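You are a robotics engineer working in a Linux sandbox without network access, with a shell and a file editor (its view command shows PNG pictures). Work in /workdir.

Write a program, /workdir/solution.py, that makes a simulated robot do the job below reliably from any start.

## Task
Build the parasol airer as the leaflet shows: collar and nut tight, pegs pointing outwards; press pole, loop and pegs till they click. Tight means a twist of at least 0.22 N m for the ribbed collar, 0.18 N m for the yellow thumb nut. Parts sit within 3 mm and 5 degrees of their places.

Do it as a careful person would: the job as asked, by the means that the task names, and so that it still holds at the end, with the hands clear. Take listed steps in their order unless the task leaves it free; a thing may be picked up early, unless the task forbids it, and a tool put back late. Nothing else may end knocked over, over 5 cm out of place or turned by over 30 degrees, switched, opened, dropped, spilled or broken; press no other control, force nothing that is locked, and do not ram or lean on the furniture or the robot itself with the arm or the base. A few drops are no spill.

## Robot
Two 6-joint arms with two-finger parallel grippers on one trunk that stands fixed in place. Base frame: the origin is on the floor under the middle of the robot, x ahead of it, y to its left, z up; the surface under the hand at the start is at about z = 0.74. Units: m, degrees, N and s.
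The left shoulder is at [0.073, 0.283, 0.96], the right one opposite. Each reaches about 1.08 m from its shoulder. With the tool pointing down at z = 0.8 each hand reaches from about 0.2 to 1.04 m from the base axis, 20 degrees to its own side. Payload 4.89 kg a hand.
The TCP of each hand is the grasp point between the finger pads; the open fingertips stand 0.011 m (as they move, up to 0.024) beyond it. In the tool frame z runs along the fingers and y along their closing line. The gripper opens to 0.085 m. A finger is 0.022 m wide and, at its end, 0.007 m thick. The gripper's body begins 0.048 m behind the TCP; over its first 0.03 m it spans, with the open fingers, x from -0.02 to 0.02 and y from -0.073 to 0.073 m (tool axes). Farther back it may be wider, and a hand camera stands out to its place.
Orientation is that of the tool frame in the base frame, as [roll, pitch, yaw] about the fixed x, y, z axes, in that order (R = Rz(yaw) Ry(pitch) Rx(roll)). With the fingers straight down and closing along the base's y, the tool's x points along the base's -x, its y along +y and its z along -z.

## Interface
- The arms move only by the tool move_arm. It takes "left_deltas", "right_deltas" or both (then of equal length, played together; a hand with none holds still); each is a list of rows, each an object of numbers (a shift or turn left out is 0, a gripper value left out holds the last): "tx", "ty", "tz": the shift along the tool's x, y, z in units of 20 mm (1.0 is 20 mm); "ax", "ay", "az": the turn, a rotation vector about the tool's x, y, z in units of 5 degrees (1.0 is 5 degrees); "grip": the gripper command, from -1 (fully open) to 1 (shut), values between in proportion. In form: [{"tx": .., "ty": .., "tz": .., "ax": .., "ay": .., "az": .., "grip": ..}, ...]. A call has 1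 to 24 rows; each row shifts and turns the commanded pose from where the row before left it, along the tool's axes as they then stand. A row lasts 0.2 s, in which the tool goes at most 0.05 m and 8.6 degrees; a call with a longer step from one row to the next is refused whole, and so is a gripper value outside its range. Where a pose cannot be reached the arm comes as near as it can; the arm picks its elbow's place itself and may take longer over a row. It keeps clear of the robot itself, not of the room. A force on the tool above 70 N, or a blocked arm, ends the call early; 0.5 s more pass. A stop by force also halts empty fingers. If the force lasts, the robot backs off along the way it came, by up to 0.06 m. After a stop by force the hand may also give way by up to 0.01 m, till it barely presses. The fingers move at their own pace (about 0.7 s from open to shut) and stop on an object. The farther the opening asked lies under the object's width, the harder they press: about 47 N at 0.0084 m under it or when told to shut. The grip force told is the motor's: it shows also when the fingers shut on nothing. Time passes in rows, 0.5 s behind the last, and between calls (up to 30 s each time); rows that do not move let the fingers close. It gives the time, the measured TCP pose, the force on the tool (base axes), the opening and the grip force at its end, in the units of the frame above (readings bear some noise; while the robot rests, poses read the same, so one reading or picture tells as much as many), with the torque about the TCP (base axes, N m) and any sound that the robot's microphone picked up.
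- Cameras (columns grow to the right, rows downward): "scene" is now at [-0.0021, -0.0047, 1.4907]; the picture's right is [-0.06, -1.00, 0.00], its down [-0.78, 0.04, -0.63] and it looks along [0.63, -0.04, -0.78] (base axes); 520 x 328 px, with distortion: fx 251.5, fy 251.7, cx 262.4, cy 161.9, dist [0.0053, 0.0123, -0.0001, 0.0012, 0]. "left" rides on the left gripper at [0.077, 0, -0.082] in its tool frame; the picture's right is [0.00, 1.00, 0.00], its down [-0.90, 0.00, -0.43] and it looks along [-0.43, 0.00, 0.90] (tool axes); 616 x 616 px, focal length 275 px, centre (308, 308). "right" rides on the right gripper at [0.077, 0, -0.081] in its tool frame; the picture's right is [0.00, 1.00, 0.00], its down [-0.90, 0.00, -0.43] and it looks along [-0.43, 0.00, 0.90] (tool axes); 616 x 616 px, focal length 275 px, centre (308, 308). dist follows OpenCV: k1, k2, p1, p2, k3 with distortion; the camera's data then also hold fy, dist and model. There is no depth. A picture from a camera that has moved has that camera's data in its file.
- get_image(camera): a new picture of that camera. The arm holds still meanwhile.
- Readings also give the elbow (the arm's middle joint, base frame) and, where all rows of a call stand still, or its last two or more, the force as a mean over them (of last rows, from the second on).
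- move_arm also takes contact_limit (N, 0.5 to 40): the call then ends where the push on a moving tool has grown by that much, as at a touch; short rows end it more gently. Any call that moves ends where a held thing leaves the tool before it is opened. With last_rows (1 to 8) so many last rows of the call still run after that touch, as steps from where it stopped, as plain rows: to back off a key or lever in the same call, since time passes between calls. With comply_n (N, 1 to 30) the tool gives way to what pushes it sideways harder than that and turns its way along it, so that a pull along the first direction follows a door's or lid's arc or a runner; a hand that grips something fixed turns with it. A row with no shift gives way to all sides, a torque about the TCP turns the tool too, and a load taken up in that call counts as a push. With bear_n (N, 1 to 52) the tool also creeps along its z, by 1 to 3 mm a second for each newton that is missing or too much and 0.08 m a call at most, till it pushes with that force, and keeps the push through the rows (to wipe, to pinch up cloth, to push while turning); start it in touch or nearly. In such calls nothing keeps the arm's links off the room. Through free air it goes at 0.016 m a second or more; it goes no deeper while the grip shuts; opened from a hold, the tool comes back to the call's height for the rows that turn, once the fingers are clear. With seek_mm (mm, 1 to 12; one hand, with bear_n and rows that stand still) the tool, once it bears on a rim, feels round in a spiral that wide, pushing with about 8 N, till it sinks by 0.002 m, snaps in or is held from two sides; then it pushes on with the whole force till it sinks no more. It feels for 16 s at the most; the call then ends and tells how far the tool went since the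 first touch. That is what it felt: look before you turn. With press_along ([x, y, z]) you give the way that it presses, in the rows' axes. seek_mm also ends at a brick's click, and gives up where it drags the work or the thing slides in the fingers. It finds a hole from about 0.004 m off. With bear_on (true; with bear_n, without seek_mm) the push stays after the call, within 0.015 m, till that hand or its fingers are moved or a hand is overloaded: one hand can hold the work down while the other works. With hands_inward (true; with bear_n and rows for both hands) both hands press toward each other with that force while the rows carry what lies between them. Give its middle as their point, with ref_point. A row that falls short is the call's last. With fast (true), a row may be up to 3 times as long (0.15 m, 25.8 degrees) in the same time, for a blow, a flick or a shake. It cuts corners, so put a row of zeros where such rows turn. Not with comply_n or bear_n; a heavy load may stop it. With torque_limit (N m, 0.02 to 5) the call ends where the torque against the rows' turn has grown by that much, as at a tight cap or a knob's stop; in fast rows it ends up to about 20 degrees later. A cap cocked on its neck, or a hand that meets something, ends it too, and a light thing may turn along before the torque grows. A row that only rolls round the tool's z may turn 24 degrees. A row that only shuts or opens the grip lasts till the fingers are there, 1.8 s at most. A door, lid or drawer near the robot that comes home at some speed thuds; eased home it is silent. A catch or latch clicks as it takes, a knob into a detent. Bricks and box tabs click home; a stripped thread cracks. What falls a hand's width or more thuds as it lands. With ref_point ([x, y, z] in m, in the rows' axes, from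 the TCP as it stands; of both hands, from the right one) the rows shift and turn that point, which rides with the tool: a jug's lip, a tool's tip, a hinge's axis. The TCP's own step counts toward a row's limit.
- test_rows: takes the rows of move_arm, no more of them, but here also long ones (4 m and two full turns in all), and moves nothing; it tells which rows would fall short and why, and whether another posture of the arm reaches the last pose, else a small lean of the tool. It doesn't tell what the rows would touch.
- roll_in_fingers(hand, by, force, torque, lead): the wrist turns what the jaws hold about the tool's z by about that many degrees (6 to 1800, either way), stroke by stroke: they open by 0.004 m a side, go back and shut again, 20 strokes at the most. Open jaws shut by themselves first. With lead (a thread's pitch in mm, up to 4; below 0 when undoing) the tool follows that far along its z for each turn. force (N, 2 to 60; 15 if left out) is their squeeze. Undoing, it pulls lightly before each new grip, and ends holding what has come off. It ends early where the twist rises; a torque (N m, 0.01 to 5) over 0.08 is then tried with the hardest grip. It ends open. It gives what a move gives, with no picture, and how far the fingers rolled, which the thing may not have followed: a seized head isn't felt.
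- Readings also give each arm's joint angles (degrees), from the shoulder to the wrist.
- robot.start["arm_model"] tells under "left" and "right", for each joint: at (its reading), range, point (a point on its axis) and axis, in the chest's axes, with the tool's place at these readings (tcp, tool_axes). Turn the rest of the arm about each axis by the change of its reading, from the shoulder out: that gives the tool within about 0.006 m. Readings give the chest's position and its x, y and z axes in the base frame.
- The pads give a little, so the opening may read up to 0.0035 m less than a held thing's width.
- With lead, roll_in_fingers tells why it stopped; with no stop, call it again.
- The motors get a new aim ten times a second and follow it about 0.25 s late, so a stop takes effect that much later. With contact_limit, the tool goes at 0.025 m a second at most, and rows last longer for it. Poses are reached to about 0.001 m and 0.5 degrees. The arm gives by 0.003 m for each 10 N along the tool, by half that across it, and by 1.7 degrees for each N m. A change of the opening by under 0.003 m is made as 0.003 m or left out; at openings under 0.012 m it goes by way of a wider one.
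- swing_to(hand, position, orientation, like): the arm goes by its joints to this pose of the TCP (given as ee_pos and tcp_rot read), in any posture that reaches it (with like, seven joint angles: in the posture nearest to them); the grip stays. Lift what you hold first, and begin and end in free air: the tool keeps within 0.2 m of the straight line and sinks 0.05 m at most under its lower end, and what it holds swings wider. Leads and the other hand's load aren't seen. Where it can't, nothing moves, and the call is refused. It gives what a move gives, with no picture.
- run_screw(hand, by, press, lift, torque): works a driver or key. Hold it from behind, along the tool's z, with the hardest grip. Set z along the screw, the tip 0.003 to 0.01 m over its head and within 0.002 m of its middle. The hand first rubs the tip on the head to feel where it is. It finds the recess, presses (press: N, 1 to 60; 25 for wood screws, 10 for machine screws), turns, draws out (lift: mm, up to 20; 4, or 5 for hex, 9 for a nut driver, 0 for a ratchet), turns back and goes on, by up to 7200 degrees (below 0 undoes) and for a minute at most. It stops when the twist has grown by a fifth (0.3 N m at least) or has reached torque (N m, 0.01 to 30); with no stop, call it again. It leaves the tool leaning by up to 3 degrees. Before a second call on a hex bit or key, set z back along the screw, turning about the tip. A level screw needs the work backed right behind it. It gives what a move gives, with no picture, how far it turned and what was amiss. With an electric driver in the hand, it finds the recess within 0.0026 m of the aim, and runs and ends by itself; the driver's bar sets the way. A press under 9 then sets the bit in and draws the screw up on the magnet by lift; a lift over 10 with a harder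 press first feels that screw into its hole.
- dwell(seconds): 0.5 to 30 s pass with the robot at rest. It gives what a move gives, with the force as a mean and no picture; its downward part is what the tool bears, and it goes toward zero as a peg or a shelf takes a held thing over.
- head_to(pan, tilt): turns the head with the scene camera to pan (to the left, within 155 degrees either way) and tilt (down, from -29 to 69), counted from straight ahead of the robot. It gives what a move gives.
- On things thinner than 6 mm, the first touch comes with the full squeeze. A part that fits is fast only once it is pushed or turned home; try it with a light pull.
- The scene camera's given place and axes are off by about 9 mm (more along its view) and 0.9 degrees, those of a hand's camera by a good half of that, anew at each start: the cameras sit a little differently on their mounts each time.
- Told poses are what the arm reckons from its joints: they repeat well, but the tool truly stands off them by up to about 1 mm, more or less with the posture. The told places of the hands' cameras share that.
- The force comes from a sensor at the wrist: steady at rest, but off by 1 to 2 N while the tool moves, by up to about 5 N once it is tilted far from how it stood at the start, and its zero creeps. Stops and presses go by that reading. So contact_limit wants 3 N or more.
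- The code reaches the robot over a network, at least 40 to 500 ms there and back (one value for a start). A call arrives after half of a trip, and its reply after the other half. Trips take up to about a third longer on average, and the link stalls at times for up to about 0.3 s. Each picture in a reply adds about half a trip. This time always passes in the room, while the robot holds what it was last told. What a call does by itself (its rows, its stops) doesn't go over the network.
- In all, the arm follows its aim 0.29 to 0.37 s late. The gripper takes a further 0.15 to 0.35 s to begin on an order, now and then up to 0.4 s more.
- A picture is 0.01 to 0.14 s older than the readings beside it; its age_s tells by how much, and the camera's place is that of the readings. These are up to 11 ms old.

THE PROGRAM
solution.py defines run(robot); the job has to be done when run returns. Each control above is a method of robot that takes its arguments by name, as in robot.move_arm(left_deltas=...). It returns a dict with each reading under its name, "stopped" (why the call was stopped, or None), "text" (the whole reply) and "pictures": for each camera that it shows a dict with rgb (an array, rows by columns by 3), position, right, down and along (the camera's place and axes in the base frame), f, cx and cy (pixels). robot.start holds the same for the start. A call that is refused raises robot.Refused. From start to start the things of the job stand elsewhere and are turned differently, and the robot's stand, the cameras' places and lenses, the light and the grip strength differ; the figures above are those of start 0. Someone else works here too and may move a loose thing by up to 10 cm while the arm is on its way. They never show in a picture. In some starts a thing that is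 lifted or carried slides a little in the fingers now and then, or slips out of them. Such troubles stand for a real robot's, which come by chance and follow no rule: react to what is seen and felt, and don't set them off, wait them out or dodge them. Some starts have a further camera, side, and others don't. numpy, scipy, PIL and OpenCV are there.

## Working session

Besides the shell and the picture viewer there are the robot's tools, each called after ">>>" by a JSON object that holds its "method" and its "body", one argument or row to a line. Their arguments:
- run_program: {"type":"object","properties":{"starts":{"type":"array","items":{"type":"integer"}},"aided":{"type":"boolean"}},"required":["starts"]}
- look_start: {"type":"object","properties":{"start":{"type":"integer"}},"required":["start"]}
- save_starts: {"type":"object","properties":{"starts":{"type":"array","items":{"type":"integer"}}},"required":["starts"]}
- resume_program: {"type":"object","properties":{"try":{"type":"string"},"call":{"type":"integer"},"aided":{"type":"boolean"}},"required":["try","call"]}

Start 0 reads:
t: 0.0
left_ee_pos: [0.5616, 0.331, 1.0717]
left_tcp_rot: [180.0, 0.0, 180.0]
left_ft_force: [0.1, -0.2, 0.2]
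left_moment: [0.02, 0.02, 0.0]
left_finger_gap: 0.0851
left_grip_force: 0.0
left_joint angles: [-5.2, 0.8, 0.0, 99.6, 100.5, 90.0, -5.2]
left_elbow: [0.0669, 0.4141, 1.3849]
right_ee_pos: [0.6707, -0.1899, 1.0028]
right_tcp_rot: [-180.0, 0.0, -180.0]
right_ft_force: [-0.1, 0.2, 0.2]
right_moment: [-0.03, -0.02, 0.0]
right_finger_gap: 0.0851
right_grip_force: 0.2
right_joint angles: [8.8, 22.4, 0.0, 83.6, 106.0, 90.0, 8.8]
right_elbow: [0.2192, -0.388, 1.3531]
chest position: [-0.0, -0.0, 0.96]
chest axes: [[1.0, -0.0002, 0.0], [0.0002, 1.0, 0.0], [0.0, 0.0, 1.0]]
head pan, tilt: [-3.2, 51.1]
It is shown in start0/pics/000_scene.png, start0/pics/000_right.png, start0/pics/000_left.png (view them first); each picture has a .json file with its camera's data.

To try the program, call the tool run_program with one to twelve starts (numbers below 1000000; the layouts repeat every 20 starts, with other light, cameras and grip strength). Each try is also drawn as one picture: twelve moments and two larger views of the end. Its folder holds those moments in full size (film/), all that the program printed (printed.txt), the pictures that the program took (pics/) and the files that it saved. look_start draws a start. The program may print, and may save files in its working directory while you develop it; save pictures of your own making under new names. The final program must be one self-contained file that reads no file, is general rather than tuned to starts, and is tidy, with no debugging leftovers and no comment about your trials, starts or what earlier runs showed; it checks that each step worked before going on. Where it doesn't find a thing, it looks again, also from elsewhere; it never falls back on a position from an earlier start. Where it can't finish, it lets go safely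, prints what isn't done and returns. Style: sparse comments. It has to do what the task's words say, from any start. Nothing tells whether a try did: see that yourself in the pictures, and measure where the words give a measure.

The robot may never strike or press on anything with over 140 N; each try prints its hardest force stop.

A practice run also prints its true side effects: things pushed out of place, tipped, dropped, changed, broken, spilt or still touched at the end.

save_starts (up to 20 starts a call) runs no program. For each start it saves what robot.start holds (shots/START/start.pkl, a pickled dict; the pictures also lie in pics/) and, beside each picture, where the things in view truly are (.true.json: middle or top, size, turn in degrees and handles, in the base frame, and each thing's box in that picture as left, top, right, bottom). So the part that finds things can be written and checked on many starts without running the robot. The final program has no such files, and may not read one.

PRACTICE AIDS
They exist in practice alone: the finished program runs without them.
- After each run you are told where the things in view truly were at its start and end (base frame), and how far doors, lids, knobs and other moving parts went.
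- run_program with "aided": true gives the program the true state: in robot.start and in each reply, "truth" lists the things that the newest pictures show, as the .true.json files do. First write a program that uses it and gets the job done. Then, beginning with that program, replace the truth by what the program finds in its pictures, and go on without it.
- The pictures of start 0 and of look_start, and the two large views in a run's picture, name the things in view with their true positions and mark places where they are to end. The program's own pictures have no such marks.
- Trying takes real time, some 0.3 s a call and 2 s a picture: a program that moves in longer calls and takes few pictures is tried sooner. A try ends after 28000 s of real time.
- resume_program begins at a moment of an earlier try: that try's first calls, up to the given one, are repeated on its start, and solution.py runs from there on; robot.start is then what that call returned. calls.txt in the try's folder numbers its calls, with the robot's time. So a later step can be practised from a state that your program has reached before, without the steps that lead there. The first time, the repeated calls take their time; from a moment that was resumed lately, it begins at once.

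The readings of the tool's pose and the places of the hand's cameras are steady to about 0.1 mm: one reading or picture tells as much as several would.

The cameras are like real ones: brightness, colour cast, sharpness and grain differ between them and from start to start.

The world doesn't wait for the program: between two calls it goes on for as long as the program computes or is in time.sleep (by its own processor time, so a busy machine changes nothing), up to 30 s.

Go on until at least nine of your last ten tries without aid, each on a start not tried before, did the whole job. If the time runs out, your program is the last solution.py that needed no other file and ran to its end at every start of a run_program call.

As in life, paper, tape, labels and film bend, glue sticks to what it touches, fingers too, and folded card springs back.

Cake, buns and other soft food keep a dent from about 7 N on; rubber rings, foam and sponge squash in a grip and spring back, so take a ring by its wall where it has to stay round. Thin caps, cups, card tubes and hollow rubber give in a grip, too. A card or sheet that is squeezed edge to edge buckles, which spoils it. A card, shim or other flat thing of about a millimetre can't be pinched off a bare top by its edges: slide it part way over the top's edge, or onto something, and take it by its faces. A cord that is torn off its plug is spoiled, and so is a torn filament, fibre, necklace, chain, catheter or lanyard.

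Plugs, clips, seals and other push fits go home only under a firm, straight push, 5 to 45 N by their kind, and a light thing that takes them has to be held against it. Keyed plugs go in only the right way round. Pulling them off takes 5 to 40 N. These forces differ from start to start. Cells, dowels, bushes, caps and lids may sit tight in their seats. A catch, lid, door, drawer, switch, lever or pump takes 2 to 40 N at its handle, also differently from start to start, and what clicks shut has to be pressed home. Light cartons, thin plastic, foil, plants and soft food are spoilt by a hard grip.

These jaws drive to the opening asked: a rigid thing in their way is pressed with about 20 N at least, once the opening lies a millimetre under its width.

```bash
cd /workdir; ls -laR . | head -50; cat start0/pics/*.json; nproc; free -g; python3 -V
```

```text
.:
total 16
drwxr-xr-x  4 agent agent 4096 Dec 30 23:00 .
drwxr-xr-x 22 root  root  4096 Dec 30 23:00 ..
drwxr-xr-x  2 agent agent 4096 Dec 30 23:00 pics
drwxr-xr-x  3 agent agent 4096 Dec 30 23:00 start0

./pics:
total 8
drwxr-xr-x 2 agent agent 4096 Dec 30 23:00 .
drwxr-xr-x 4 agent agent 4096 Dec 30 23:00 ..

./start0:
total 12
drwxr-xr-x 3 agent agent 4096 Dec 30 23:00 .
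drwxr-xr-x 4 agent agent 4096 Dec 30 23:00 ..
drwxr-xr-x 2 agent agent 4096 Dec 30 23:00 pics

./start0/pics:
total 1400
drwxr-xr-x 2 agent agent   4096 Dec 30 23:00 .
drwxr-xr-x 3 agent agent   4096 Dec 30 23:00 ..
-rw-r--r-- 1 agent agent    190 Jan  1  1970 000_left.json
-rw-r--r-- 1 agent agent 573204 Jan  1  1970 000_left.png
-rw-r--r-- 1 agent agent    196 Jan  1  1970 000_right.json
-rw-r--r-- 1 agent agent 546571 Jan  1  1970 000_right.png
-rw-r--r-- 1 agent agent    279 Jan  1  1970 000_scene.json
-rw-r--r-- 1 agent agent 290682 Jan  1  1970 000_scene.png
{"position": [0.4857, 0.33, 1.1534], "right": [-0.0, 1.0, 0.0011], "down": [0.9023, -0.0006, 0.4311], "along": [0.4311, 0.001, -0.9023], "f": 274.8, "cx": 308.0, "cy": 308.0, "age_s": 0.032}{"position": [0.5935, -0.1897, 1.0842], "right": [0.0003, 1.0, 0.0004], "down": [0.9022, -0.0005, 0.4313], "along": [0.4313, 0.0002, -0.9022], "f": 274.8, "cx": 308.0, "cy": 308.0, "age_s": 0.041}{"position": [-0.0021, -0.0047, 1.4907], "right": [-0.0564, -0.9984, 0.0], "down": [-0.7767, 0.0439, -0.6284], "along": [0.6274, -0.0355, -0.7779], "f": 251.5, "cx": 262.4, "cy": 161.9, "fy": 251.7, "dist": [0.0053, 0.0123, -0.0001, 0.0012, 0], "model": "radial", "age_s": 0.035}2
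               total        used        free      shared  buff/cache   available
Mem:               3           0           3           0           0           3
Swap:              0           0           0
Python 3.13.15
```

View /workdir/start0/pics/000_scene.png

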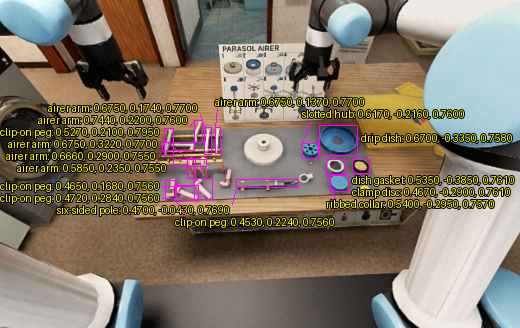

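View /workdir/start0/pics/000_right.png

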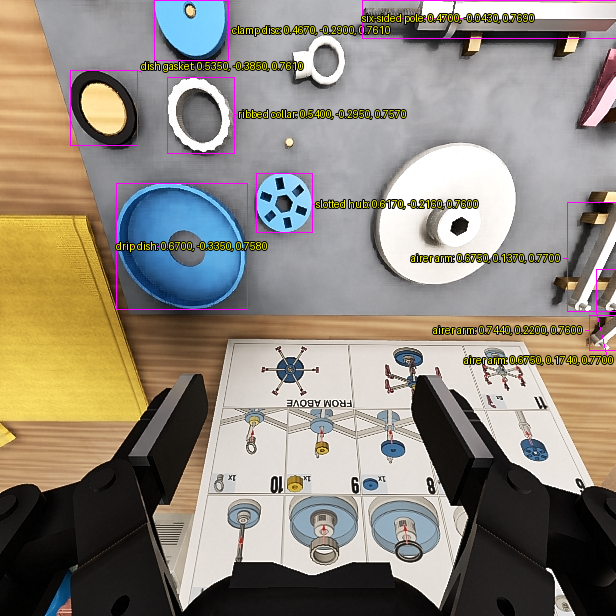

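View /workdir/start0/pics/000_left.png

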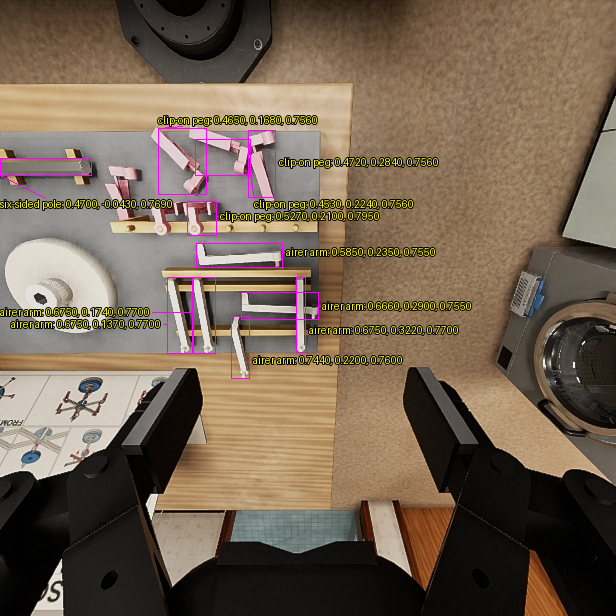

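>>> {"method": "save_starts", "body": {
  "starts": [0,1,2,3,4,5,6,7,8,9,10,11,12,13,14,15,16,17,18,19]
}}

```text
shots/0: start.pkl, pics/000_scene.true.json, pics/000_right.true.json, pics/000_left.true.json
shots/1: start.pkl, pics/000_scene.true.json, pics/000_right.true.json, pics/000_left.true.json
shots/2: start.pkl, pics/000_scene.true.json, pics/000_right.true.json, pics/000_left.true.json
shots/3: start.pkl, pics/000_scene.true.json, pics/000_right.true.json, pics/000_left.true.json
shots/4: start.pkl, pics/000_scene.true.json, pics/000_right.true.json, pics/000_left.true.json
shots/5: start.pkl, pics/000_scene.true.json, pics/000_right.true.json, pics/000_left.true.json
shots/6: start.pkl, pics/000_scene.true.json, pics/000_right.true.json, pics/000_left.true.json
shots/7: start.pkl, pics/000_scene.true.json, pics/000_right.true.json, pics/000_left.true.json
shots/8: start.pkl, pics/000_scene.true.json, pics/000_right.true.json, pics/000_left.true.json
shots/9: start.pkl, pics/000_scene.true.json, pics/000_right.true.json, pics/000_left.true.json
shots/10: start.pkl, pics/000_scene.true.json, pics/000_right.true.json, pics/000_left.true.json
shots/11: start.pkl, pics/000_scene.true.json, pics/000_right.true.json, pics/000_left.true.json
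shots/12: start.pkl, pics/000_scene.true.json, pics/000_right.true.json, pics/000_left.true.json
shots/13: start.pkl, pics/000_scene.true.json, pics/000_right.true.json, pics/000_left.true.json
shots/14: start.pkl, pics/000_scene.true.json, pics/000_right.true.json, pics/000_left.true.json
shots/15: start.pkl, pics/000_scene.true.json, pics/000_right.true.json, pics/000_left.true.json
shots/16: start.pkl, pics/000_scene.true.json, pics/000_right.true.json, pics/000_left.true.json
shots/17: start.pkl, pics/000_scene.true.json, pics/000_right.true.json, pics/000_left.true.json
shots/18: start.pkl, pics/000_scene.true.json, pics/000_right.true.json, pics/000_left.true.json
shots/19: start.pkl, pics/000_scene.true.json, pics/000_right.true.json, pics/000_left.true.json
```

>>> {"method": "look_start", "body": {
  "start": 1
}}

```text
t: 0.0
left_ee_pos: [0.5796, 0.4076, 1.0251]
left_tcp_rot: [-180.0, 0.0, -180.0]
left_ft_force: [-0.1, -0.2, -0.1]
left_moment: [0.03, 0.0, -0.01]
left_finger_gap: 0.0853
left_grip_force: 0.1
left_joint angles: [-13.6, 3.8, 0.0, 103.6, 107.4, 89.9, -13.6]
left_elbow: [0.0889, 0.4201, 1.3841]
right_ee_pos: [0.5493, -0.1131, 1.0539]
right_tcp_rot: [179.9, 0.1, 179.9]
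right_ft_force: [0.2, -0.1, 0.1]
right_moment: [0.01, 0.02, 0.0]
right_finger_gap: 0.0853
right_grip_force: 0.0
right_joint angles: [18.7, 10.6, 0.0, 91.5, 102.2, 89.9, 18.7]
right_elbow: [0.1321, -0.388, 1.3779]
chest position: [0.0002, -0.0001, 0.9599]
chest axes: [[1.0, -0.0002, 0.0], [0.0002, 1.0, 0.0], [0.0, 0.0, 1.0]]
head pan, tilt: [-1.4, 50.1]
pictures: runs/002_start1/pics/000_scene.png, runs/002_start1/pics/000_right.png, runs/002_start1/pics/000_left.png
```

```bash
cd /workdir; ls -R shots/0 runs; for c in scene right left; do echo; echo $c; cat shots/0/pics/000_$c.true.json; done; python3 -c "
import pickle
d=pickle.load(open('shots/0/start.pkl','rb'))
for k,v in d.items():
    if k!='pictures': print(k,repr(v))
print({k:list(v.keys()) for k,v in d['pictures'].items()})
"; pip list 2>/dev/null
```

```text
runs:
002_start1

runs/002_start1:
pics

runs/002_start1/pics:
000_left.json
000_left.png
000_right.json
000_right.png
000_scene.json
000_scene.png

shots/0:
pics
start.pkl

shots/0/pics:
000_left.json
000_left.png
000_left.true.json
000_right.json
000_right.png
000_right.true.json
000_scene.json
000_scene.png
000_scene.true.json

scene
{"time_s": 0.0, "things": [{"name": "drip dish", "centre": [0.67, -0.335, 0.758], "size": [0.144, 0.143, 0.019], "yaw": -90.0, "tilt": 0, "foot_top_z": [0.749, 0.768], "box": [319, 125, 357, 155]}, {"name": "dish gasket", "centre": [0.535, -0.385, 0.761], "size": [0.058, 0.057, 0.005], "yaw": -90.0, "tilt": 0, "foot_top_z": [0.759, 0.764], "box": [352, 159, 369, 173]}, {"name": "slotted hub", "centre": [0.617, -0.216, 0.76], "size": [0.058, 0.058, 0.022], "yaw": 10.0, "tilt": 0, "foot_top_z": [0.749, 0.771], "box": [302, 143, 318, 158]}, {"name": "airer arm", "centre": [0.675, 0.322, 0.77], "size": [0.12, 0.014, 0.04], "yaw":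 0.0, "tilt": 0, "foot_top_z": [0.75, 0.79], "box": [164, 128, 173, 155]}, {"name": "airer arm", "centre": [0.666, 0.29, 0.755], "size": [0.12, 0.014, 0.04], "yaw": 88.0, "tilt": 90, "foot_top_z": [0.747, 0.763], "box": [162, 142, 194, 150]}, {"name": "airer arm", "centre": [0.585, 0.235, 0.755], "size": [0.12, 0.014, 0.04], "yaw": 93.0, "tilt": 90, "foot_top_z": [0.747, 0.763], "box": [173, 159, 206, 166]}, {"name": "airer arm", "centre": [0.744, 0.22, 0.76], "size": [0.12, 0.014, 0.04], "yaw": -1.0, "tilt": 18, "foot_top_z": [0.723, 0.797], "box": [194, 120, 202, 142]}, {"name": "airer arm", "centre": [0.675, 0.174, 0.77], "size": [0.12, 0.014, 0.04], "yaw": 0.0, "tilt": 0, "foot_top_z": [0.75, 0.79], "box": [204, 127, 211, 154]}, {"name": "airer arm", "centre": [0.675, 0.137, 0.77], "size": [0.12, 0.014, 0.04], "yaw": 0.0, "tilt": 0, "foot_top_z": [0.75, 0.79], "box": [215, 127, 220, 153]}, {"name": "clamp disc", "centre": [0.467, -0.29, 0.761], "size": [0.058, 0.057, 0.009], "yaw": -90.0, "tilt": 0, "foot_top_z": [0.757, 0.766], "box": [330, 175, 348, 191]}, {"name": "ribbed collar", "centre": [0.54, -0.295, 0.757], "size": [0.059, 0.058, 0.016], "yaw": -90.0, "tilt": 0, "foot_top_z": [0.749, 0.765], "box": [326, 159, 344, 174]}, {"name": "six-sided pole", "centre": [0.47, -0.043, 0.769], "size": [0.027, 0.027, 0.206], "yaw": 98.0, "tilt": 90, "foot_top_z": [0.755, 0.782], "box": [236, 179, 298, 187]}, {"name": "clip-on peg", "centre": [0.465, 0.168, 0.756], "size": [0.033, 0.022, 0.076], "yaw": 138.0, "tilt": 81, "foot_top_z": [0.74, 0.773], "box": [194, 178, 212, 199]}, {"name": "clip-on peg", "centre": [0.472, 0.284, 0.756], "size": [0.033, 0.022, 0.076], "yaw": -77.0, "tilt": 81, "foot_top_z": [0.74, 0.773], "box": [165, 180, 176, 198]}, {"name": "clip-on peg", "centre":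 [0.453, 0.224, 0.756], "size": [0.033, 0.022, 0.076], "yaw": 163.0, "tilt": 81, "foot_top_z": [0.74, 0.773], "box": [175, 185, 198, 200]}, {"name": "clip-on peg", "centre": [0.527, 0.21, 0.795], "size": [0.033, 0.022, 0.076], "yaw": -180.0, "tilt": 2, "foot_top_z": [0.756, 0.833], "box": [187, 158, 195, 178]}]}
right
{"time_s": 0.0, "things": [{"name": "drip dish", "centre": [0.67, -0.335, 0.758], "size": [0.144, 0.143, 0.019], "yaw": -90.0, "tilt": 0, "foot_top_z": [0.749, 0.768], "box": [116, 183, 247, 309]}, {"name": "dish gasket", "centre": [0.535, -0.385, 0.761], "size": [0.058, 0.057, 0.005], "yaw": -90.0, "tilt": 0, "foot_top_z": [0.759, 0.764], "box": [70, 70, 137, 145]}, {"name": "slotted hub", "centre": [0.617, -0.216, 0.76], "size": [0.058, 0.058, 0.022], "yaw": 10.0, "tilt": 0, "foot_top_z": [0.749, 0.771], "box": [256, 173, 312, 232]}, {"name": "airer arm", "centre": [0.675, 0.322, 0.77], "size": [0.12, 0.014, 0.04], "yaw": 0.0, "tilt": 0, "foot_top_z": [0.75, 0.79]}, {"name": "airer arm", "centre": [0.666, 0.29, 0.755], "size": [0.12, 0.014, 0.04], "yaw": 88.0, "tilt": 90, "foot_top_z": [0.747, 0.763]}, {"name": "airer arm", "centre": [0.585, 0.235, 0.755], "size": [0.12, 0.014, 0.04], "yaw": 93.0, "tilt": 90, "foot_top_z": [0.747, 0.763]}, {"name": "airer arm", "centre": [0.744, 0.22, 0.76], "size": [0.12, 0.014, 0.04], "yaw": -1.0, "tilt": 18, "foot_top_z": [0.723, 0.797], "box": [589, 315, 616, 350]}, {"name": "airer arm", "centre": [0.675, 0.174, 0.77], "size": [0.12, 0.014, 0.04], "yaw": 0.0, "tilt": 0, "foot_top_z": [0.75, 0.79], "box": [596, 269, 616, 311]}, {"name": "airer arm", "centre": [0.675, 0.137, 0.77], "size": [0.12, 0.014, 0.04], "yaw": 0.0, "tilt": 0, "foot_top_z": [0.75, 0.79], "box": [567, 202, 616, 311]}, {"name": "clamp disc", "centre":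 [0.467, -0.29, 0.761], "size": [0.058, 0.057, 0.009], "yaw": -90.0, "tilt": 0, "foot_top_z": [0.757, 0.766], "box": [154, 0, 228, 60]}, {"name": "ribbed collar", "centre": [0.54, -0.295, 0.757], "size": [0.059, 0.058, 0.016], "yaw": -90.0, "tilt": 0, "foot_top_z": [0.749, 0.765], "box": [167, 77, 234, 153]}, {"name": "six-sided pole", "centre": [0.47, -0.043, 0.769], "size": [0.027, 0.027, 0.206], "yaw": 98.0, "tilt": 90, "foot_top_z": [0.755, 0.782], "box": [362, 0, 616, 38]}, {"name": "clip-on peg", "centre": [0.465, 0.168, 0.756], "size": [0.033, 0.022, 0.076], "yaw": 138.0, "tilt": 81, "foot_top_z": [0.74, 0.773]}, {"name": "clip-on peg", "centre": [0.472, 0.284, 0.756], "size": [0.033, 0.022, 0.076], "yaw": -77.0, "tilt": 81, "foot_top_z": [0.74, 0.773]}, {"name": "clip-on peg", "centre": [0.453, 0.224, 0.756], "size": [0.033, 0.022, 0.076], "yaw": 163.0, "tilt": 81, "foot_top_z": [0.74, 0.773]}, {"name": "clip-on peg", "centre": [0.527, 0.21, 0.795], "size": [0.033, 0.022, 0.076], "yaw": -180.0, "tilt": 2, "foot_top_z": [0.756, 0.833]}]}
left
{"time_s": 0.0, "things": [{"name": "drip dish", "centre": [0.67, -0.335, 0.758], "size": [0.144, 0.143, 0.019], "yaw": -90.0, "tilt": 0, "foot_top_z": [0.749, 0.768]}, {"name": "dish gasket", "centre": [0.535, -0.385, 0.761], "size": [0.058, 0.057, 0.005], "yaw": -90.0, "tilt": 0, "foot_top_z": [0.759, 0.764]}, {"name": "slotted hub", "centre": [0.617, -0.216, 0.76], "size": [0.058, 0.058, 0.022], "yaw": 10.0, "tilt": 0, "foot_top_z": [0.749, 0.771]}, {"name": "airer arm", "centre": [0.675, 0.322, 0.77], "size": [0.12, 0.014, 0.04], "yaw": 0.0, "tilt": 0, "foot_top_z": [0.75, 0.79], "box": [296, 277, 305, 352]}, {"name": "airer arm", "centre": [0.666, 0.29, 0.755], "size": [0.12, 0.014, 0.04], "yaw": 88.0, "tilt": 90, "foot_top_z":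 [0.747, 0.763], "box": [241, 292, 318, 319]}, {"name": "airer arm", "centre": [0.585, 0.235, 0.755], "size": [0.12, 0.014, 0.04], "yaw": 93.0, "tilt": 90, "foot_top_z": [0.747, 0.763], "box": [196, 243, 282, 267]}, {"name": "airer arm", "centre": [0.744, 0.22, 0.76], "size": [0.12, 0.014, 0.04], "yaw": -1.0, "tilt": 18, "foot_top_z": [0.723, 0.797], "box": [231, 316, 249, 378]}, {"name": "airer arm", "centre": [0.675, 0.174, 0.77], "size": [0.12, 0.014, 0.04], "yaw": 0.0, "tilt": 0, "foot_top_z": [0.75, 0.79], "box": [193, 277, 215, 353]}, {"name": "airer arm", "centre": [0.675, 0.137, 0.77], "size": [0.12, 0.014, 0.04], "yaw": 0.0, "tilt": 0, "foot_top_z": [0.75, 0.79], "box": [167, 277, 192, 353]}, {"name": "clamp disc", "centre": [0.467, -0.29, 0.761], "size": [0.058, 0.057, 0.009], "yaw": -90.0, "tilt": 0, "foot_top_z": [0.757, 0.766]}, {"name": "ribbed collar", "centre": [0.54, -0.295, 0.757], "size": [0.059, 0.058, 0.016], "yaw": -90.0, "tilt": 0, "foot_top_z": [0.749, 0.765]}, {"name": "six-sided pole", "centre": [0.47, -0.043, 0.769], "size": [0.027, 0.027, 0.206], "yaw": 98.0, "tilt": 90, "foot_top_z": [0.755, 0.782], "box": [0, 158, 91, 175]}, {"name": "clip-on peg", "centre": [0.465, 0.168, 0.756], "size": [0.033, 0.022, 0.076], "yaw": 138.0, "tilt": 81, "foot_top_z": [0.74, 0.773], "box": [158, 128, 206, 194]}, {"name": "clip-on peg", "centre": [0.472, 0.284, 0.756], "size": [0.033, 0.022, 0.076], "yaw": -77.0, "tilt": 81, "foot_top_z": [0.74, 0.773], "box": [248, 130, 275, 197]}, {"name": "clip-on peg", "centre": [0.453, 0.224, 0.756], "size": [0.033, 0.022, 0.076], "yaw": 163.0, "tilt": 81, "foot_top_z": [0.74, 0.773], "box": [195, 139, 250, 175]}, {"name": "clip-on peg", "centre": [0.527, 0.21, 0.795], "size": [0.033, 0.022, 0.076], "yaw": -180.0, "tilt":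 2, "foot_top_z": [0.756, 0.833], "box": [187, 201, 216, 235]}]}stopped None
text 't: 0.0\nleft_ee_pos: [0.5616, 0.331, 1.0717]\nleft_tcp_rot: [180.0, 0.0, 180.0]\nleft_ft_force: [0.1, -0.2, 0.2]\nleft_moment: [0.02, 0.02, 0.0]\nleft_finger_gap: 0.0851\nleft_grip_force: 0.0\nleft_joint angles: [-5.2, 0.8, 0.0, 99.6, 100.5, 90.0, -5.2]\nleft_elbow: [0.0669, 0.4141, 1.3849]\nright_ee_pos: [0.6707, -0.1899, 1.0028]\nright_tcp_rot: [-180.0, 0.0, -180.0]\nright_ft_force: [-0.1, 0.2, 0.2]\nright_moment: [-0.03, -0.02, 0.0]\nright_finger_gap: 0.0851\nright_grip_force: 0.2\nright_joint angles: [8.8, 22.4, 0.0, 83.6, 106.0, 90.0, 8.8]\nright_elbow: [0.2192, -0.388, 1.3531]\nchest position: [-0.0, -0.0, 0.96]\nchest axes: [[1.0, -0.0002, 0.0], [0.0002, 1.0, 0.0], [0.0, 0.0, 1.0]]\nhead pan, tilt: [-3.2, 51.1]'
t 0.0
left_ee_pos [0.5616, 0.331, 1.0717]
left_tcp_rot [180.0, 0.0, 180.0]
left_ft_force [0.1, -0.2, 0.2]
left_moment [0.02, 0.02, 0.0]
left_finger_gap 0.0851
left_grip_force 0.0
left_joint angles [-5.2, 0.8, 0.0, 99.6, 100.5, 90.0, -5.2]
left_elbow [0.0669, 0.4141, 1.3849]
right_ee_pos [0.6707, -0.1899, 1.0028]
right_tcp_rot [-180.0, 0.0, -180.0]
right_ft_force [-0.1, 0.2, 0.2]
right_moment [-0.03, -0.02, 0.0]
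right_finger_gap 0.0851
right_grip_force 0.2
right_joint angles [8.8, 22.4, 0.0, 83.6, 106.0, 90.0, 8.8]
right_elbow [0.2192, -0.388, 1.3531]
chest position [-0.0, -0.0, 0.96]
chest axes [[1.0, -0.0002, 0.0], [0.0002, 1.0, 0.0], [0.0, 0.0, 1.0]]
head pan, tilt [-3.2, 51.1]
arm_model {'left': {'at': [-5.18, 0.83, 0.01, 99.65, 100.47, 90.03, -5.16], 'range': [[-170.0, 170.0], [-95.0, 112.0], [0.0, 0.0], [2.0, 164.0], [-66.0, 273.0], [-170.0, 170.0], [-175.0, 175.0]], 'point': [[0.06, 0.42, 0.0], [0.0725, 0.2826, 0.0], [0.0725, 0.2826, 0.0], [0.0667, 0.4136, 0.425], [0.4506, 0.4484, 0.3537], [0.4621, 0.3219, 0.3537], [0.5617, 0.331, 0.2537]], 'axis': [[0.0, 0.0, -1.0], [-0.0903, 0.9959, 0.0], [0.0, 0.0, 0.0], [-0.0903, 0.9959, 0.0], [0.0903, -0.9959, 0.0], [0.9959, 0.0903, 0.0], [0.0001, -0.0005, 1.0]], 'slides': [False, False, False, False, False, False, False], 'tcp': [0.5617, 0.3311, 0.1116], 'tool_axes': [[-1.0, -0.0003, 0.0001], [-0.0003, 1.0, 0.0005], [-0.0001, 0.0005, -1.0]]}, 'right': {'at': [8.83, 22.39, 0.0, 83.64, 106.04, 90.02, 8.84], 'range': [[-170.0, 170.0], [-95.0, 112.0], [0.0, 0.0], [2.0, 164.0], [-66.0, 273.0], [-170.0, 170.0], [-175.0, 175.0]], 'point': [[0.06, -0.42, 0.0], [0.0388, -0.2836, 0.0], [0.0388, -0.2836, 0.0], [0.2189, -0.3882, 0.393], [0.5912, -0.3304, 0.2848], [0.5717, -0.2049, 0.2848], [0.6705, -0.1896, 0.1848]], 'axis': [[0.0, 0.0, 1.0], [-0.1535, 0.9882, 0.0], [0.0, 0.0, 0.0], [-0.1535, 0.9882, 0.0], [0.1535, -0.9882, 0.0], [-0.9882, -0.1535, -0.0003], [0.0003, -0.0003, -1.0]], 'slides': [False, False, False, False, False, False, False], 'tcp': [0.6706, -0.1896, 0.0428], 'tool_axes': [[-1.0, 0.0003, -0.0003], [0.0003, 1.0, -0.0003], [0.0003, -0.0003, -1.0]]}}
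{'scene': ['position', 'right', 'down', 'along', 'f', 'cx', 'cy', 'fy', 'dist', 'model', 'age_s', 'rgb'], 'right': ['position', 'right', 'down', 'along', 'f', 'cx', 'cy', 'age_s', 'rgb'], 'left': ['position', 'right', 'down', 'along', 'f', 'cx', 'cy', 'age_s', 'rgb']}
```

View /workdir/runs/002_start1/pics/000_scene.png

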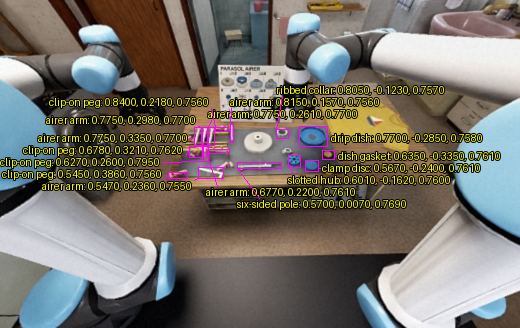

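View /workdir/runs/002_start1/pics/000_right.png

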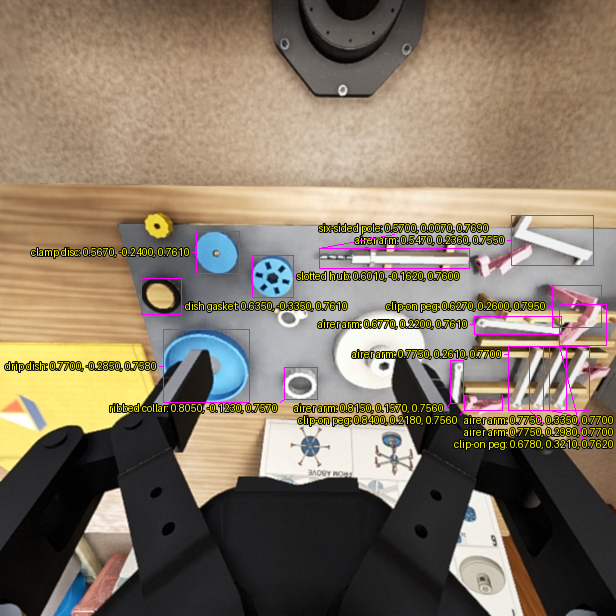

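View /workdir/runs/002_start1/pics/000_left.png

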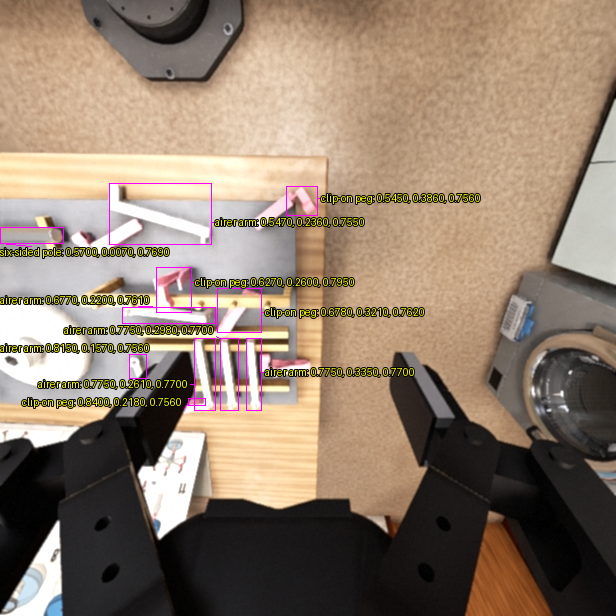

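```bash
cd /workdir; python3 -c "
import json,pickle
for s in range(20):
    d=json.load(open(f'shots/{s}/pics/000_scene.true.json'))
    p=pickle.load(open(f'shots/{s}/start.pkl','rb'))
    print('==',s,list(p['pictures']),p['left_ee_pos'],p['right_ee_pos'])
    if s<6:
      for t in d['things']:
        print('  ',t['name'][:10],t['centre'],t['yaw'],t['tilt'], t['size'] if s==1 else '')
    else: print(len(d['things']), set(t['name'] for t in d['things']) if s in (6,7) else '')
"
python3 -c "
from PIL import Image
import pickle
W=Image.new('RGB',(4*480,5*260))
for s in range(20):
    p=pickle.load(open(f'/workdir/shots/{s}/start.pkl','rb'))
    im=Image.fromarray(p['pictures']['scene']['rgb']).crop((140,90,380,220)).resize((480,260),Image.BICUBIC)
    W.paste(im,((s%4)*480,(s//4)*260))
W.save('/workdir/pics/all_scene.png')
"
```

```text
== 0 ['scene', 'right', 'left'] [0.5616, 0.331, 1.0717] [0.6707, -0.1899, 1.0028]
   drip dish [0.67, -0.335, 0.758] -90.0 0 
   dish gaske [0.535, -0.385, 0.761] -90.0 0 
   slotted hu [0.617, -0.216, 0.76] 10.0 0 
   airer arm [0.675, 0.322, 0.77] 0.0 0 
   airer arm [0.666, 0.29, 0.755] 88.0 90 
   airer arm [0.585, 0.235, 0.755] 93.0 90 
   airer arm [0.744, 0.22, 0.76] -1.0 18 
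   airer arm [0.675, 0.174, 0.77] 0.0 0 
   airer arm [0.675, 0.137, 0.77] 0.0 0 
   clamp disc [0.467, -0.29, 0.761] -90.0 0 
   ribbed col [0.54, -0.295, 0.757] -90.0 0 
   six-sided  [0.47, -0.043, 0.769] 98.0 90 
   clip-on pe [0.465, 0.168, 0.756] 138.0 81 
   clip-on pe [0.472, 0.284, 0.756] -77.0 81 
   clip-on pe [0.453, 0.224, 0.756] 163.0 81 
   clip-on pe [0.527, 0.21, 0.795] -180.0 2 
== 1 ['scene', 'right', 'left'] [0.5796, 0.4076, 1.0251] [0.5493, -0.1131, 1.0539]
   drip dish [0.77, -0.285, 0.758] -90.0 0 [0.144, 0.143, 0.019]
   dish gaske [0.635, -0.335, 0.761] -90.0 0 [0.058, 0.057, 0.005]
   slotted hu [0.601, -0.162, 0.76] -164.0 0 [0.058, 0.058, 0.022]
   airer arm [0.547, 0.236, 0.755] 74.0 90 [0.12, 0.014, 0.04]
   airer arm [0.775, 0.335, 0.77] 0.0 0 [0.12, 0.014, 0.04]
   airer arm [0.775, 0.298, 0.77] 0.0 0 [0.12, 0.014, 0.04]
   airer arm [0.775, 0.261, 0.77] 0.0 0 [0.12, 0.014, 0.04]
   airer arm [0.677, 0.22, 0.761] -92.0 9 [0.12, 0.014, 0.04]
   airer arm [0.815, 0.157, 0.756] -174.0 5 [0.12, 0.014, 0.04]
   clamp disc [0.567, -0.24, 0.761] -90.0 0 [0.058, 0.057, 0.009]
   ribbed col [0.805, -0.123, 0.757] 66.0 0 [0.059, 0.058, 0.016]
   six-sided  [0.57, 0.007, 0.769] 97.0 90 [0.027, 0.027, 0.206]
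   clip-on pe [0.84, 0.218, 0.756] -1.0 81 [0.033, 0.022, 0.076]
   clip-on pe [0.545, 0.386, 0.756] -144.0 81 [0.033, 0.022, 0.076]
   clip-on pe [0.678, 0.321, 0.762] -125.0 100 [0.033, 0.022, 0.076]
   clip-on pe [0.627, 0.26, 0.795] -180.0 2 [0.033, 0.022, 0.076]
== 2 ['scene', 'right', 'left'] [0.5006, 0.5677, 0.9974] [0.5592, -0.0362, 1.0045]
   drip dish [0.62, -0.235, 0.758] -90.0 0 
   dish gaske [0.485, -0.285, 0.761] -90.0 0 
   slotted hu [0.617, -0.097, 0.76] -35.0 0 
   airer arm [0.625, 0.422, 0.77] 0.0 0 
   airer arm [0.625, 0.385, 0.77] 0.0 0 
   airer arm [0.625, 0.348, 0.77] 0.0 0 
   airer arm [0.625, 0.311, 0.77] 0.0 0 
   airer arm [0.625, 0.274, 0.77] 0.0 0 
   airer arm [0.625, 0.237, 0.77] 0.0 0 
   clamp disc [0.417, -0.19, 0.761] -90.0 0 
   ribbed col [0.49, -0.195, 0.757] -90.0 0 
   six-sided  [0.42, 0.057, 0.769] 98.0 90 
   clip-on pe [0.385, 0.406, 0.754] 134.0 75 
   clip-on pe [0.384, 0.286, 0.754] 92.0 75 
   clip-on pe [0.543, 0.357, 0.756] -167.0 81 
   clip-on pe [0.453, 0.295, 0.756] -5.0 81 
== 3 ['scene', 'right', 'left'] [0.5432, 0.4594, 1.0906] [0.5519, -0.0994, 1.0365]
   drip dish [0.67, -0.285, 0.758] -90.0 0 
   dish gaske [0.535, -0.335, 0.761] -90.0 0 
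   slotted hu [0.475, -0.155, 0.76] -90.0 0 
   airer arm [0.675, 0.372, 0.77] 0.0 0 
   airer arm [0.675, 0.335, 0.77] 0.0 0 
   airer arm [0.568, 0.263, 0.755] 90.0 90 
   airer arm [0.675, 0.261, 0.77] 0.0 0 
   airer arm [0.675, 0.224, 0.77] 0.0 0 
   airer arm [0.675, 0.187, 0.77] 0.0 0 
   clamp disc [0.467, -0.24, 0.761] -90.0 0 
   ribbed col [0.634, -0.152, 0.757] -34.0 0 
   six-sided  [0.47, 0.007, 0.769] 97.0 90 
   clip-on pe [0.515, 0.378, 0.756] -175.0 81 
   clip-on pe [0.445, 0.362, 0.756] 20.0 81 
   clip-on pe [0.527, 0.298, 0.795] -180.0 2 
   clip-on pe [0.482, 0.255, 0.756] -133.0 81 
== 4 ['scene', 'right', 'left'] [0.6087, 0.3533, 1.0449] [0.6486, -0.2283, 1.0879]
   drip dish [0.77, -0.385, 0.758] -90.0 0 
   dish gaske [0.635, -0.435, 0.761] -90.0 0 
   slotted hu [0.575, -0.255, 0.76] -90.0 0 
   airer arm [0.775, 0.272, 0.77] 0.0 0 
   airer arm [0.775, 0.235, 0.77] 0.0 0 
   airer arm [0.775, 0.198, 0.77] 0.0 0 
   airer arm [0.775, 0.161, 0.77] 0.0 0 
   airer arm [0.566, 0.151, 0.755] 109.0 90 
   airer arm [0.775, 0.087, 0.77] 0.0 0 
   clamp disc [0.567, -0.34, 0.761] -90.0 0 
   ribbed col [0.695, -0.231, 0.757] 15.0 0 
   six-sided  [0.57, -0.093, 0.769] 97.0 90 
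   clip-on pe [0.672, 0.196, 0.754] 48.0 81 
   clip-on pe [0.627, 0.236, 0.795] -180.0 2 
   clip-on pe [0.678, 0.27, 0.756] -164.0 81 
   clip-on pe [0.602, 0.128, 0.757] -26.0 81 
== 5 ['scene', 'right', 'left'] [0.5158, 0.2181, 1.0473] [0.5215, -0.2051, 1.0646]
   drip dish [0.898, -0.45, 0.758] -168.0 0 
   dish gaske [0.685, -0.485, 0.761] -90.0 0 
   slotted hu [0.625, -0.305, 0.76] -90.0 0 
   airer arm [0.606, 0.14, 0.755] -44.0 91 
   airer arm [0.857, 0.198, 0.77] -8.0 0 
   airer arm [0.825, 0.148, 0.77] 0.0 0 
   airer arm [0.825, 0.111, 0.77] 0.0 0 
   airer arm [0.825, 0.074, 0.77] 0.0 0 
   airer arm [0.825, 0.037, 0.77] 0.0 0 
   clamp disc [0.617, -0.39, 0.761] -90.0 0 
   ribbed col [0.808, -0.267, 0.757] -158.0 0 
   six-sided  [0.62, -0.143, 0.769] 98.0 90 
   clip-on pe [0.624, 0.198, 0.756] -98.0 81 
   clip-on pe [0.677, 0.186, 0.795] -180.0 2 
   clip-on pe [0.677, 0.148, 0.795] -180.0 2 
   clip-on pe [0.663, 0.078, 0.754] 118.0 82 
== 6 ['scene', 'right', 'left'] [0.5886, 0.4279, 1.0898] [0.5394, -0.1525, 1.0221]
16 {'clamp disc', 'dish gasket', 'ribbed collar', 'slotted hub', 'airer arm', 'six-sided pole', 'clip-on peg', 'drip dish'}
== 7 ['scene', 'right', 'left'] [0.6447, 0.478, 1.0838] [0.5577, -0.0564, 1.0078]
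16 {'clamp disc', 'dish gasket', 'ribbed collar', 'slotted hub', 'airer arm', 'six-sided pole', 'clip-on peg', 'drip dish'}
== 8 ['scene', 'right', 'left'] [0.6486, 0.445, 1.0415] [0.5532, -0.0878, 1.0867]
16 
== 9 ['scene', 'right', 'left'] [0.6183, 0.5024, 1.0153] [0.624, -0.1985, 1.0438]
16 
== 10 ['scene', 'right', 'left'] [0.5098, 0.3518, 1.044] [0.5586, -0.0481, 1.0522]
16 
== 11 ['scene', 'right', 'left'] [0.5025, 0.3417, 1.0379] [0.6545, -0.1416, 1.0133]
16 
== 12 ['scene', 'right', 'left'] [0.4789, 0.4296, 1.0273] [0.5599, -0.0268, 1.0965]
16 
== 13 ['scene', 'right', 'left'] [0.5767, 0.2953, 1.0675] [0.63, -0.1219, 1.0466]
16 
== 14 ['scene', 'right', 'left'] [0.678, 0.3085, 1.0457] [0.5361, -0.1632, 1.0671]
16 
== 15 ['scene', 'right', 'left'] [0.511, 0.3977, 1.0336] [0.5518, -0.0963, 1.0855]
16 
== 16 ['scene', 'right', 'left'] [0.5732, 0.4515, 1.0248] [0.5917, -0.0774, 1.0636]
16 
== 17 ['scene', 'right', 'left'] [0.6708, 0.3952, 1.0003] [0.5974, -0.1512, 1.0932]
16 
== 18 ['scene', 'right', 'left'] [0.5375, 0.3697, 1.0102] [0.5405, -0.148, 1.072]
16 
== 19 ['scene', 'right', 'left'] [0.5972, 0.3049, 1.0349] [0.6015, -0.1246, 1.0022]
16 
```

View /workdir/pics/all_scene.png

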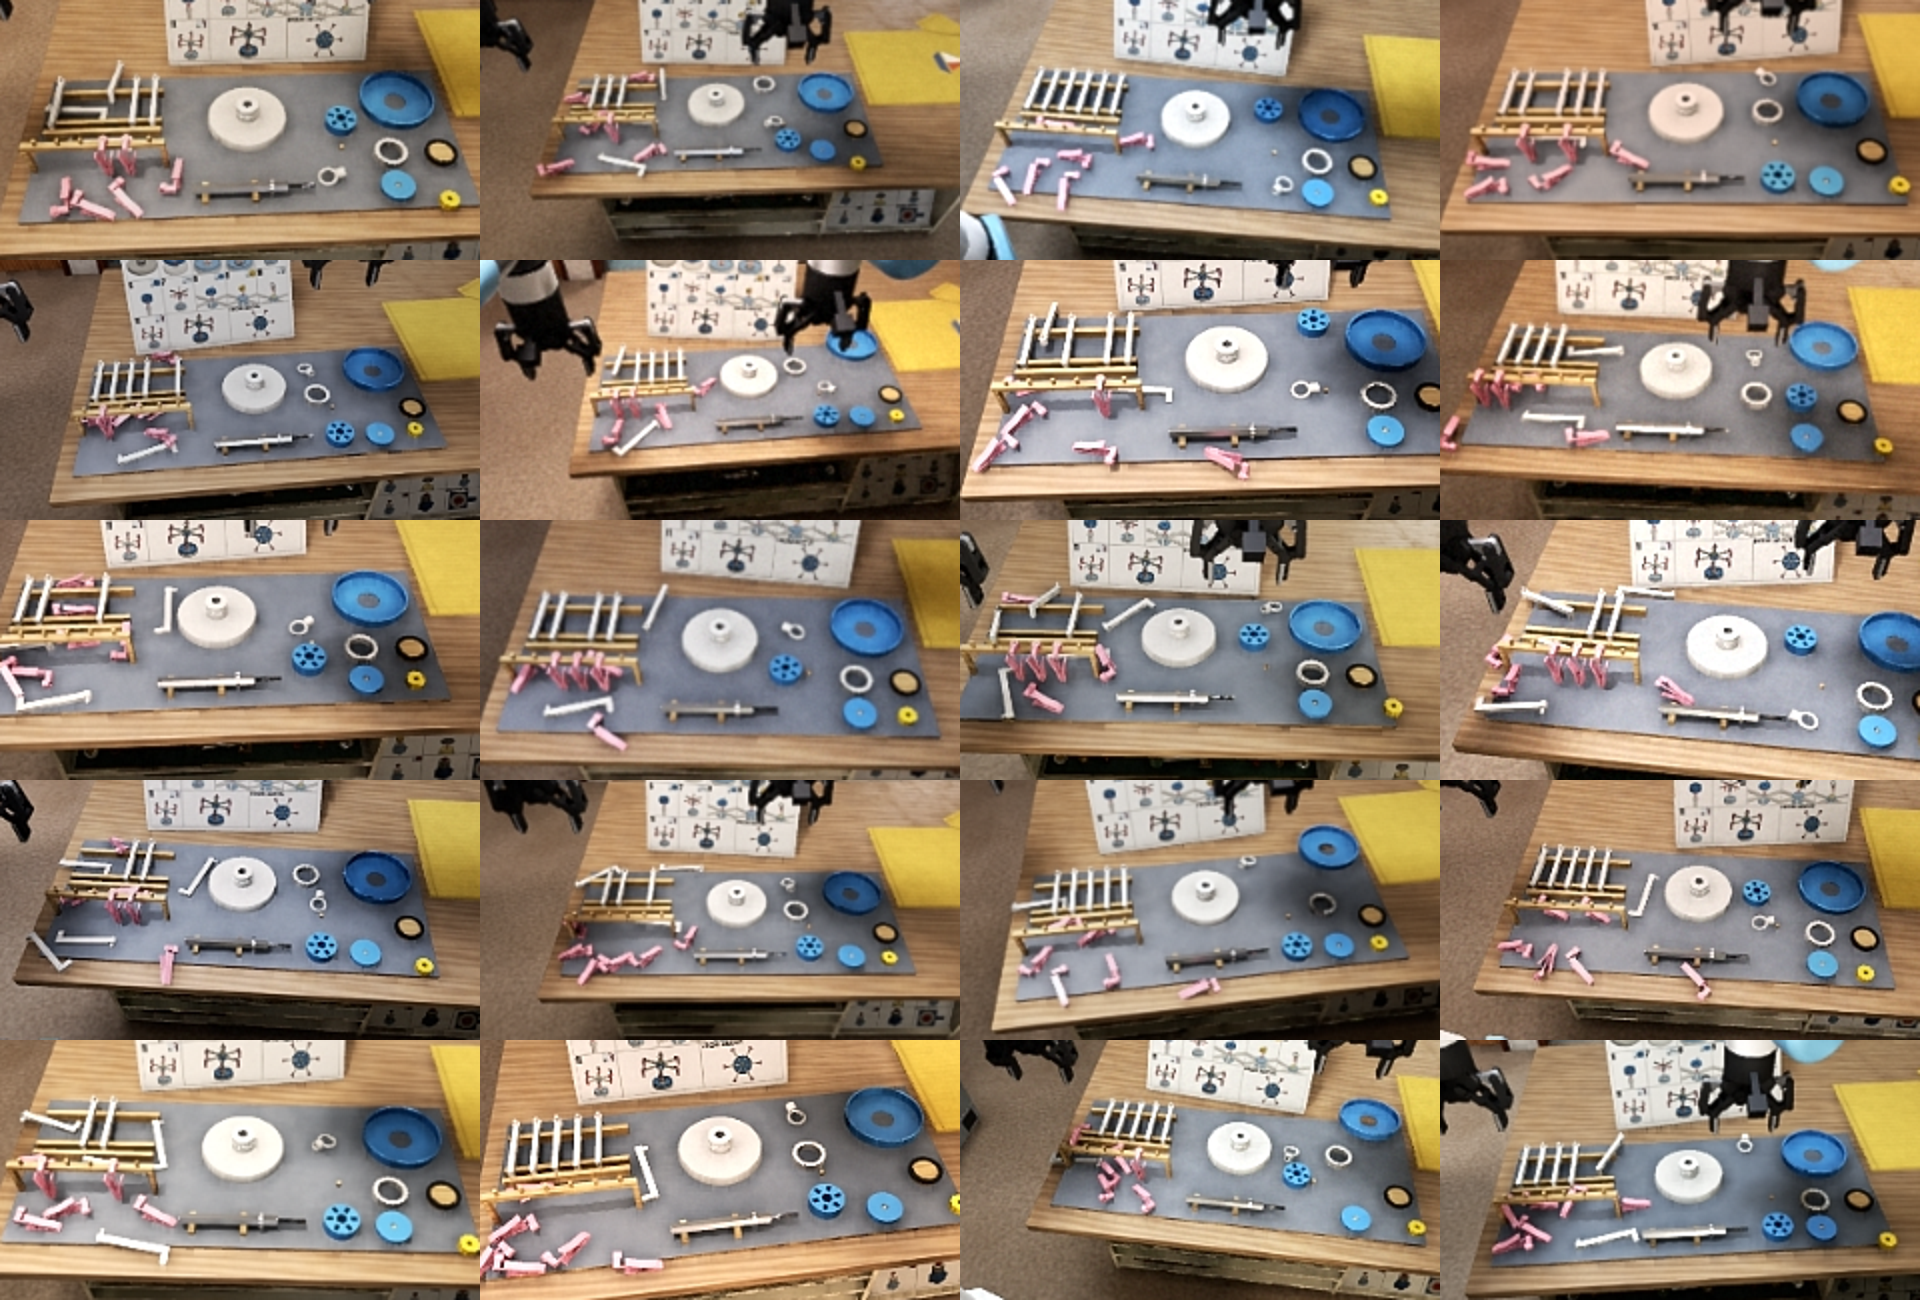

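```bash
mkdir -p /workdir/dev; cd /workdir; cat > dev/base0.py <<'EOF'
import numpy as np, cv2, pickle
from scipy.spatial.transform import Rotation as Rot
def unit(v):
    v=np.asarray(v,float); return v/np.linalg.norm(v)
def pose(r,h):
    return np.array(r[h+'_ee_pos']), Rot.from_euler('xyz',r[h+'_tcp_rot'],degrees=True).as_matrix()
def down(yaw=0,lean=0):
    return Rot.from_euler('z',yaw,degrees=True).as_matrix()@Rot.from_euler('y',-lean,degrees=True).as_matrix()@np.diag([-1.,1,-1])
def rows_to(p0,R0,p1,R1,step=0.04,astep=8.0):
    rv=Rot.from_matrix(R0.T@R1).as_rotvec()
    n=int(max(1,np.ceil(np.linalg.norm(p1-p0)/step),np.ceil(np.degrees(np.linalg.norm(rv))/astep)))
    rows=[];R=R0
    for i in range(n):
        t=R.T@(p1-p0)/n/0.02; a=np.degrees(rv)/n/5
        rows.append(dict(tx=t[0],ty=t[1],tz=t[2],ax=a[0],ay=a[1],az=a[2]))
        R=R@Rot.from_rotvec(rv/n).as_matrix()
    return rows
class Bot:
    def __init__(s,robot):
        s.robot=robot; s.r=robot.start; s.n=0
    def go(s,h,p,R,grip=None,**kw):
        p0,R0=pose(s.r,h)
        rows=rows_to(p0,R0,np.array(p,float),R)
        if grip is not None: rows[0]['grip']=grip
        for i in range(0,len(rows),24):
            s.r=s.robot.move_arm(**{h+'_deltas':rows[i:i+24]},**kw)
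        p1,R1=pose(s.r,h)
        print('go',h,np.round(p,3),'err',np.round((p1-p)*1000,1),np.round(np.degrees(Rot.from_matrix(R1@R.T).as_rotvec()),2),s.r['stopped'],list(s.r.get('pictures',{})),s.r['t'])
        return s.r
    def look(s,h,target,dist,yaw=0,lean=0,grip=None):
        R=down(yaw,lean)
        c=np.array(target)-dist*R@unit([-0.431,0,0.902])
        s.go(h,c-R@np.array([0.077,0,-0.082]),R,grip)
        return s.snap(h)
    def snap(s,h):
        r=s.robot.get_image(camera=h)
        return r
EOF
cat dev/base0.py > solution.py; cat >> solution.py <<'EOF'
def run(robot):
    b=Bot(robot)
    print(robot.start.get('truth'))
    r=b.look('right',[0.87,-0.05,0.90],0.32,0,35)
    print(r['text'], r.keys())
    print(b.r['text'], b.r.keys())
    for y in (-0.14,-0.05,0.04):
        for z,x in ((0.98,0.9),(0.86,0.86)):
            b.look('right',[x,y,z],0.22,0,35)
EOF
```

```text
(no output)
```

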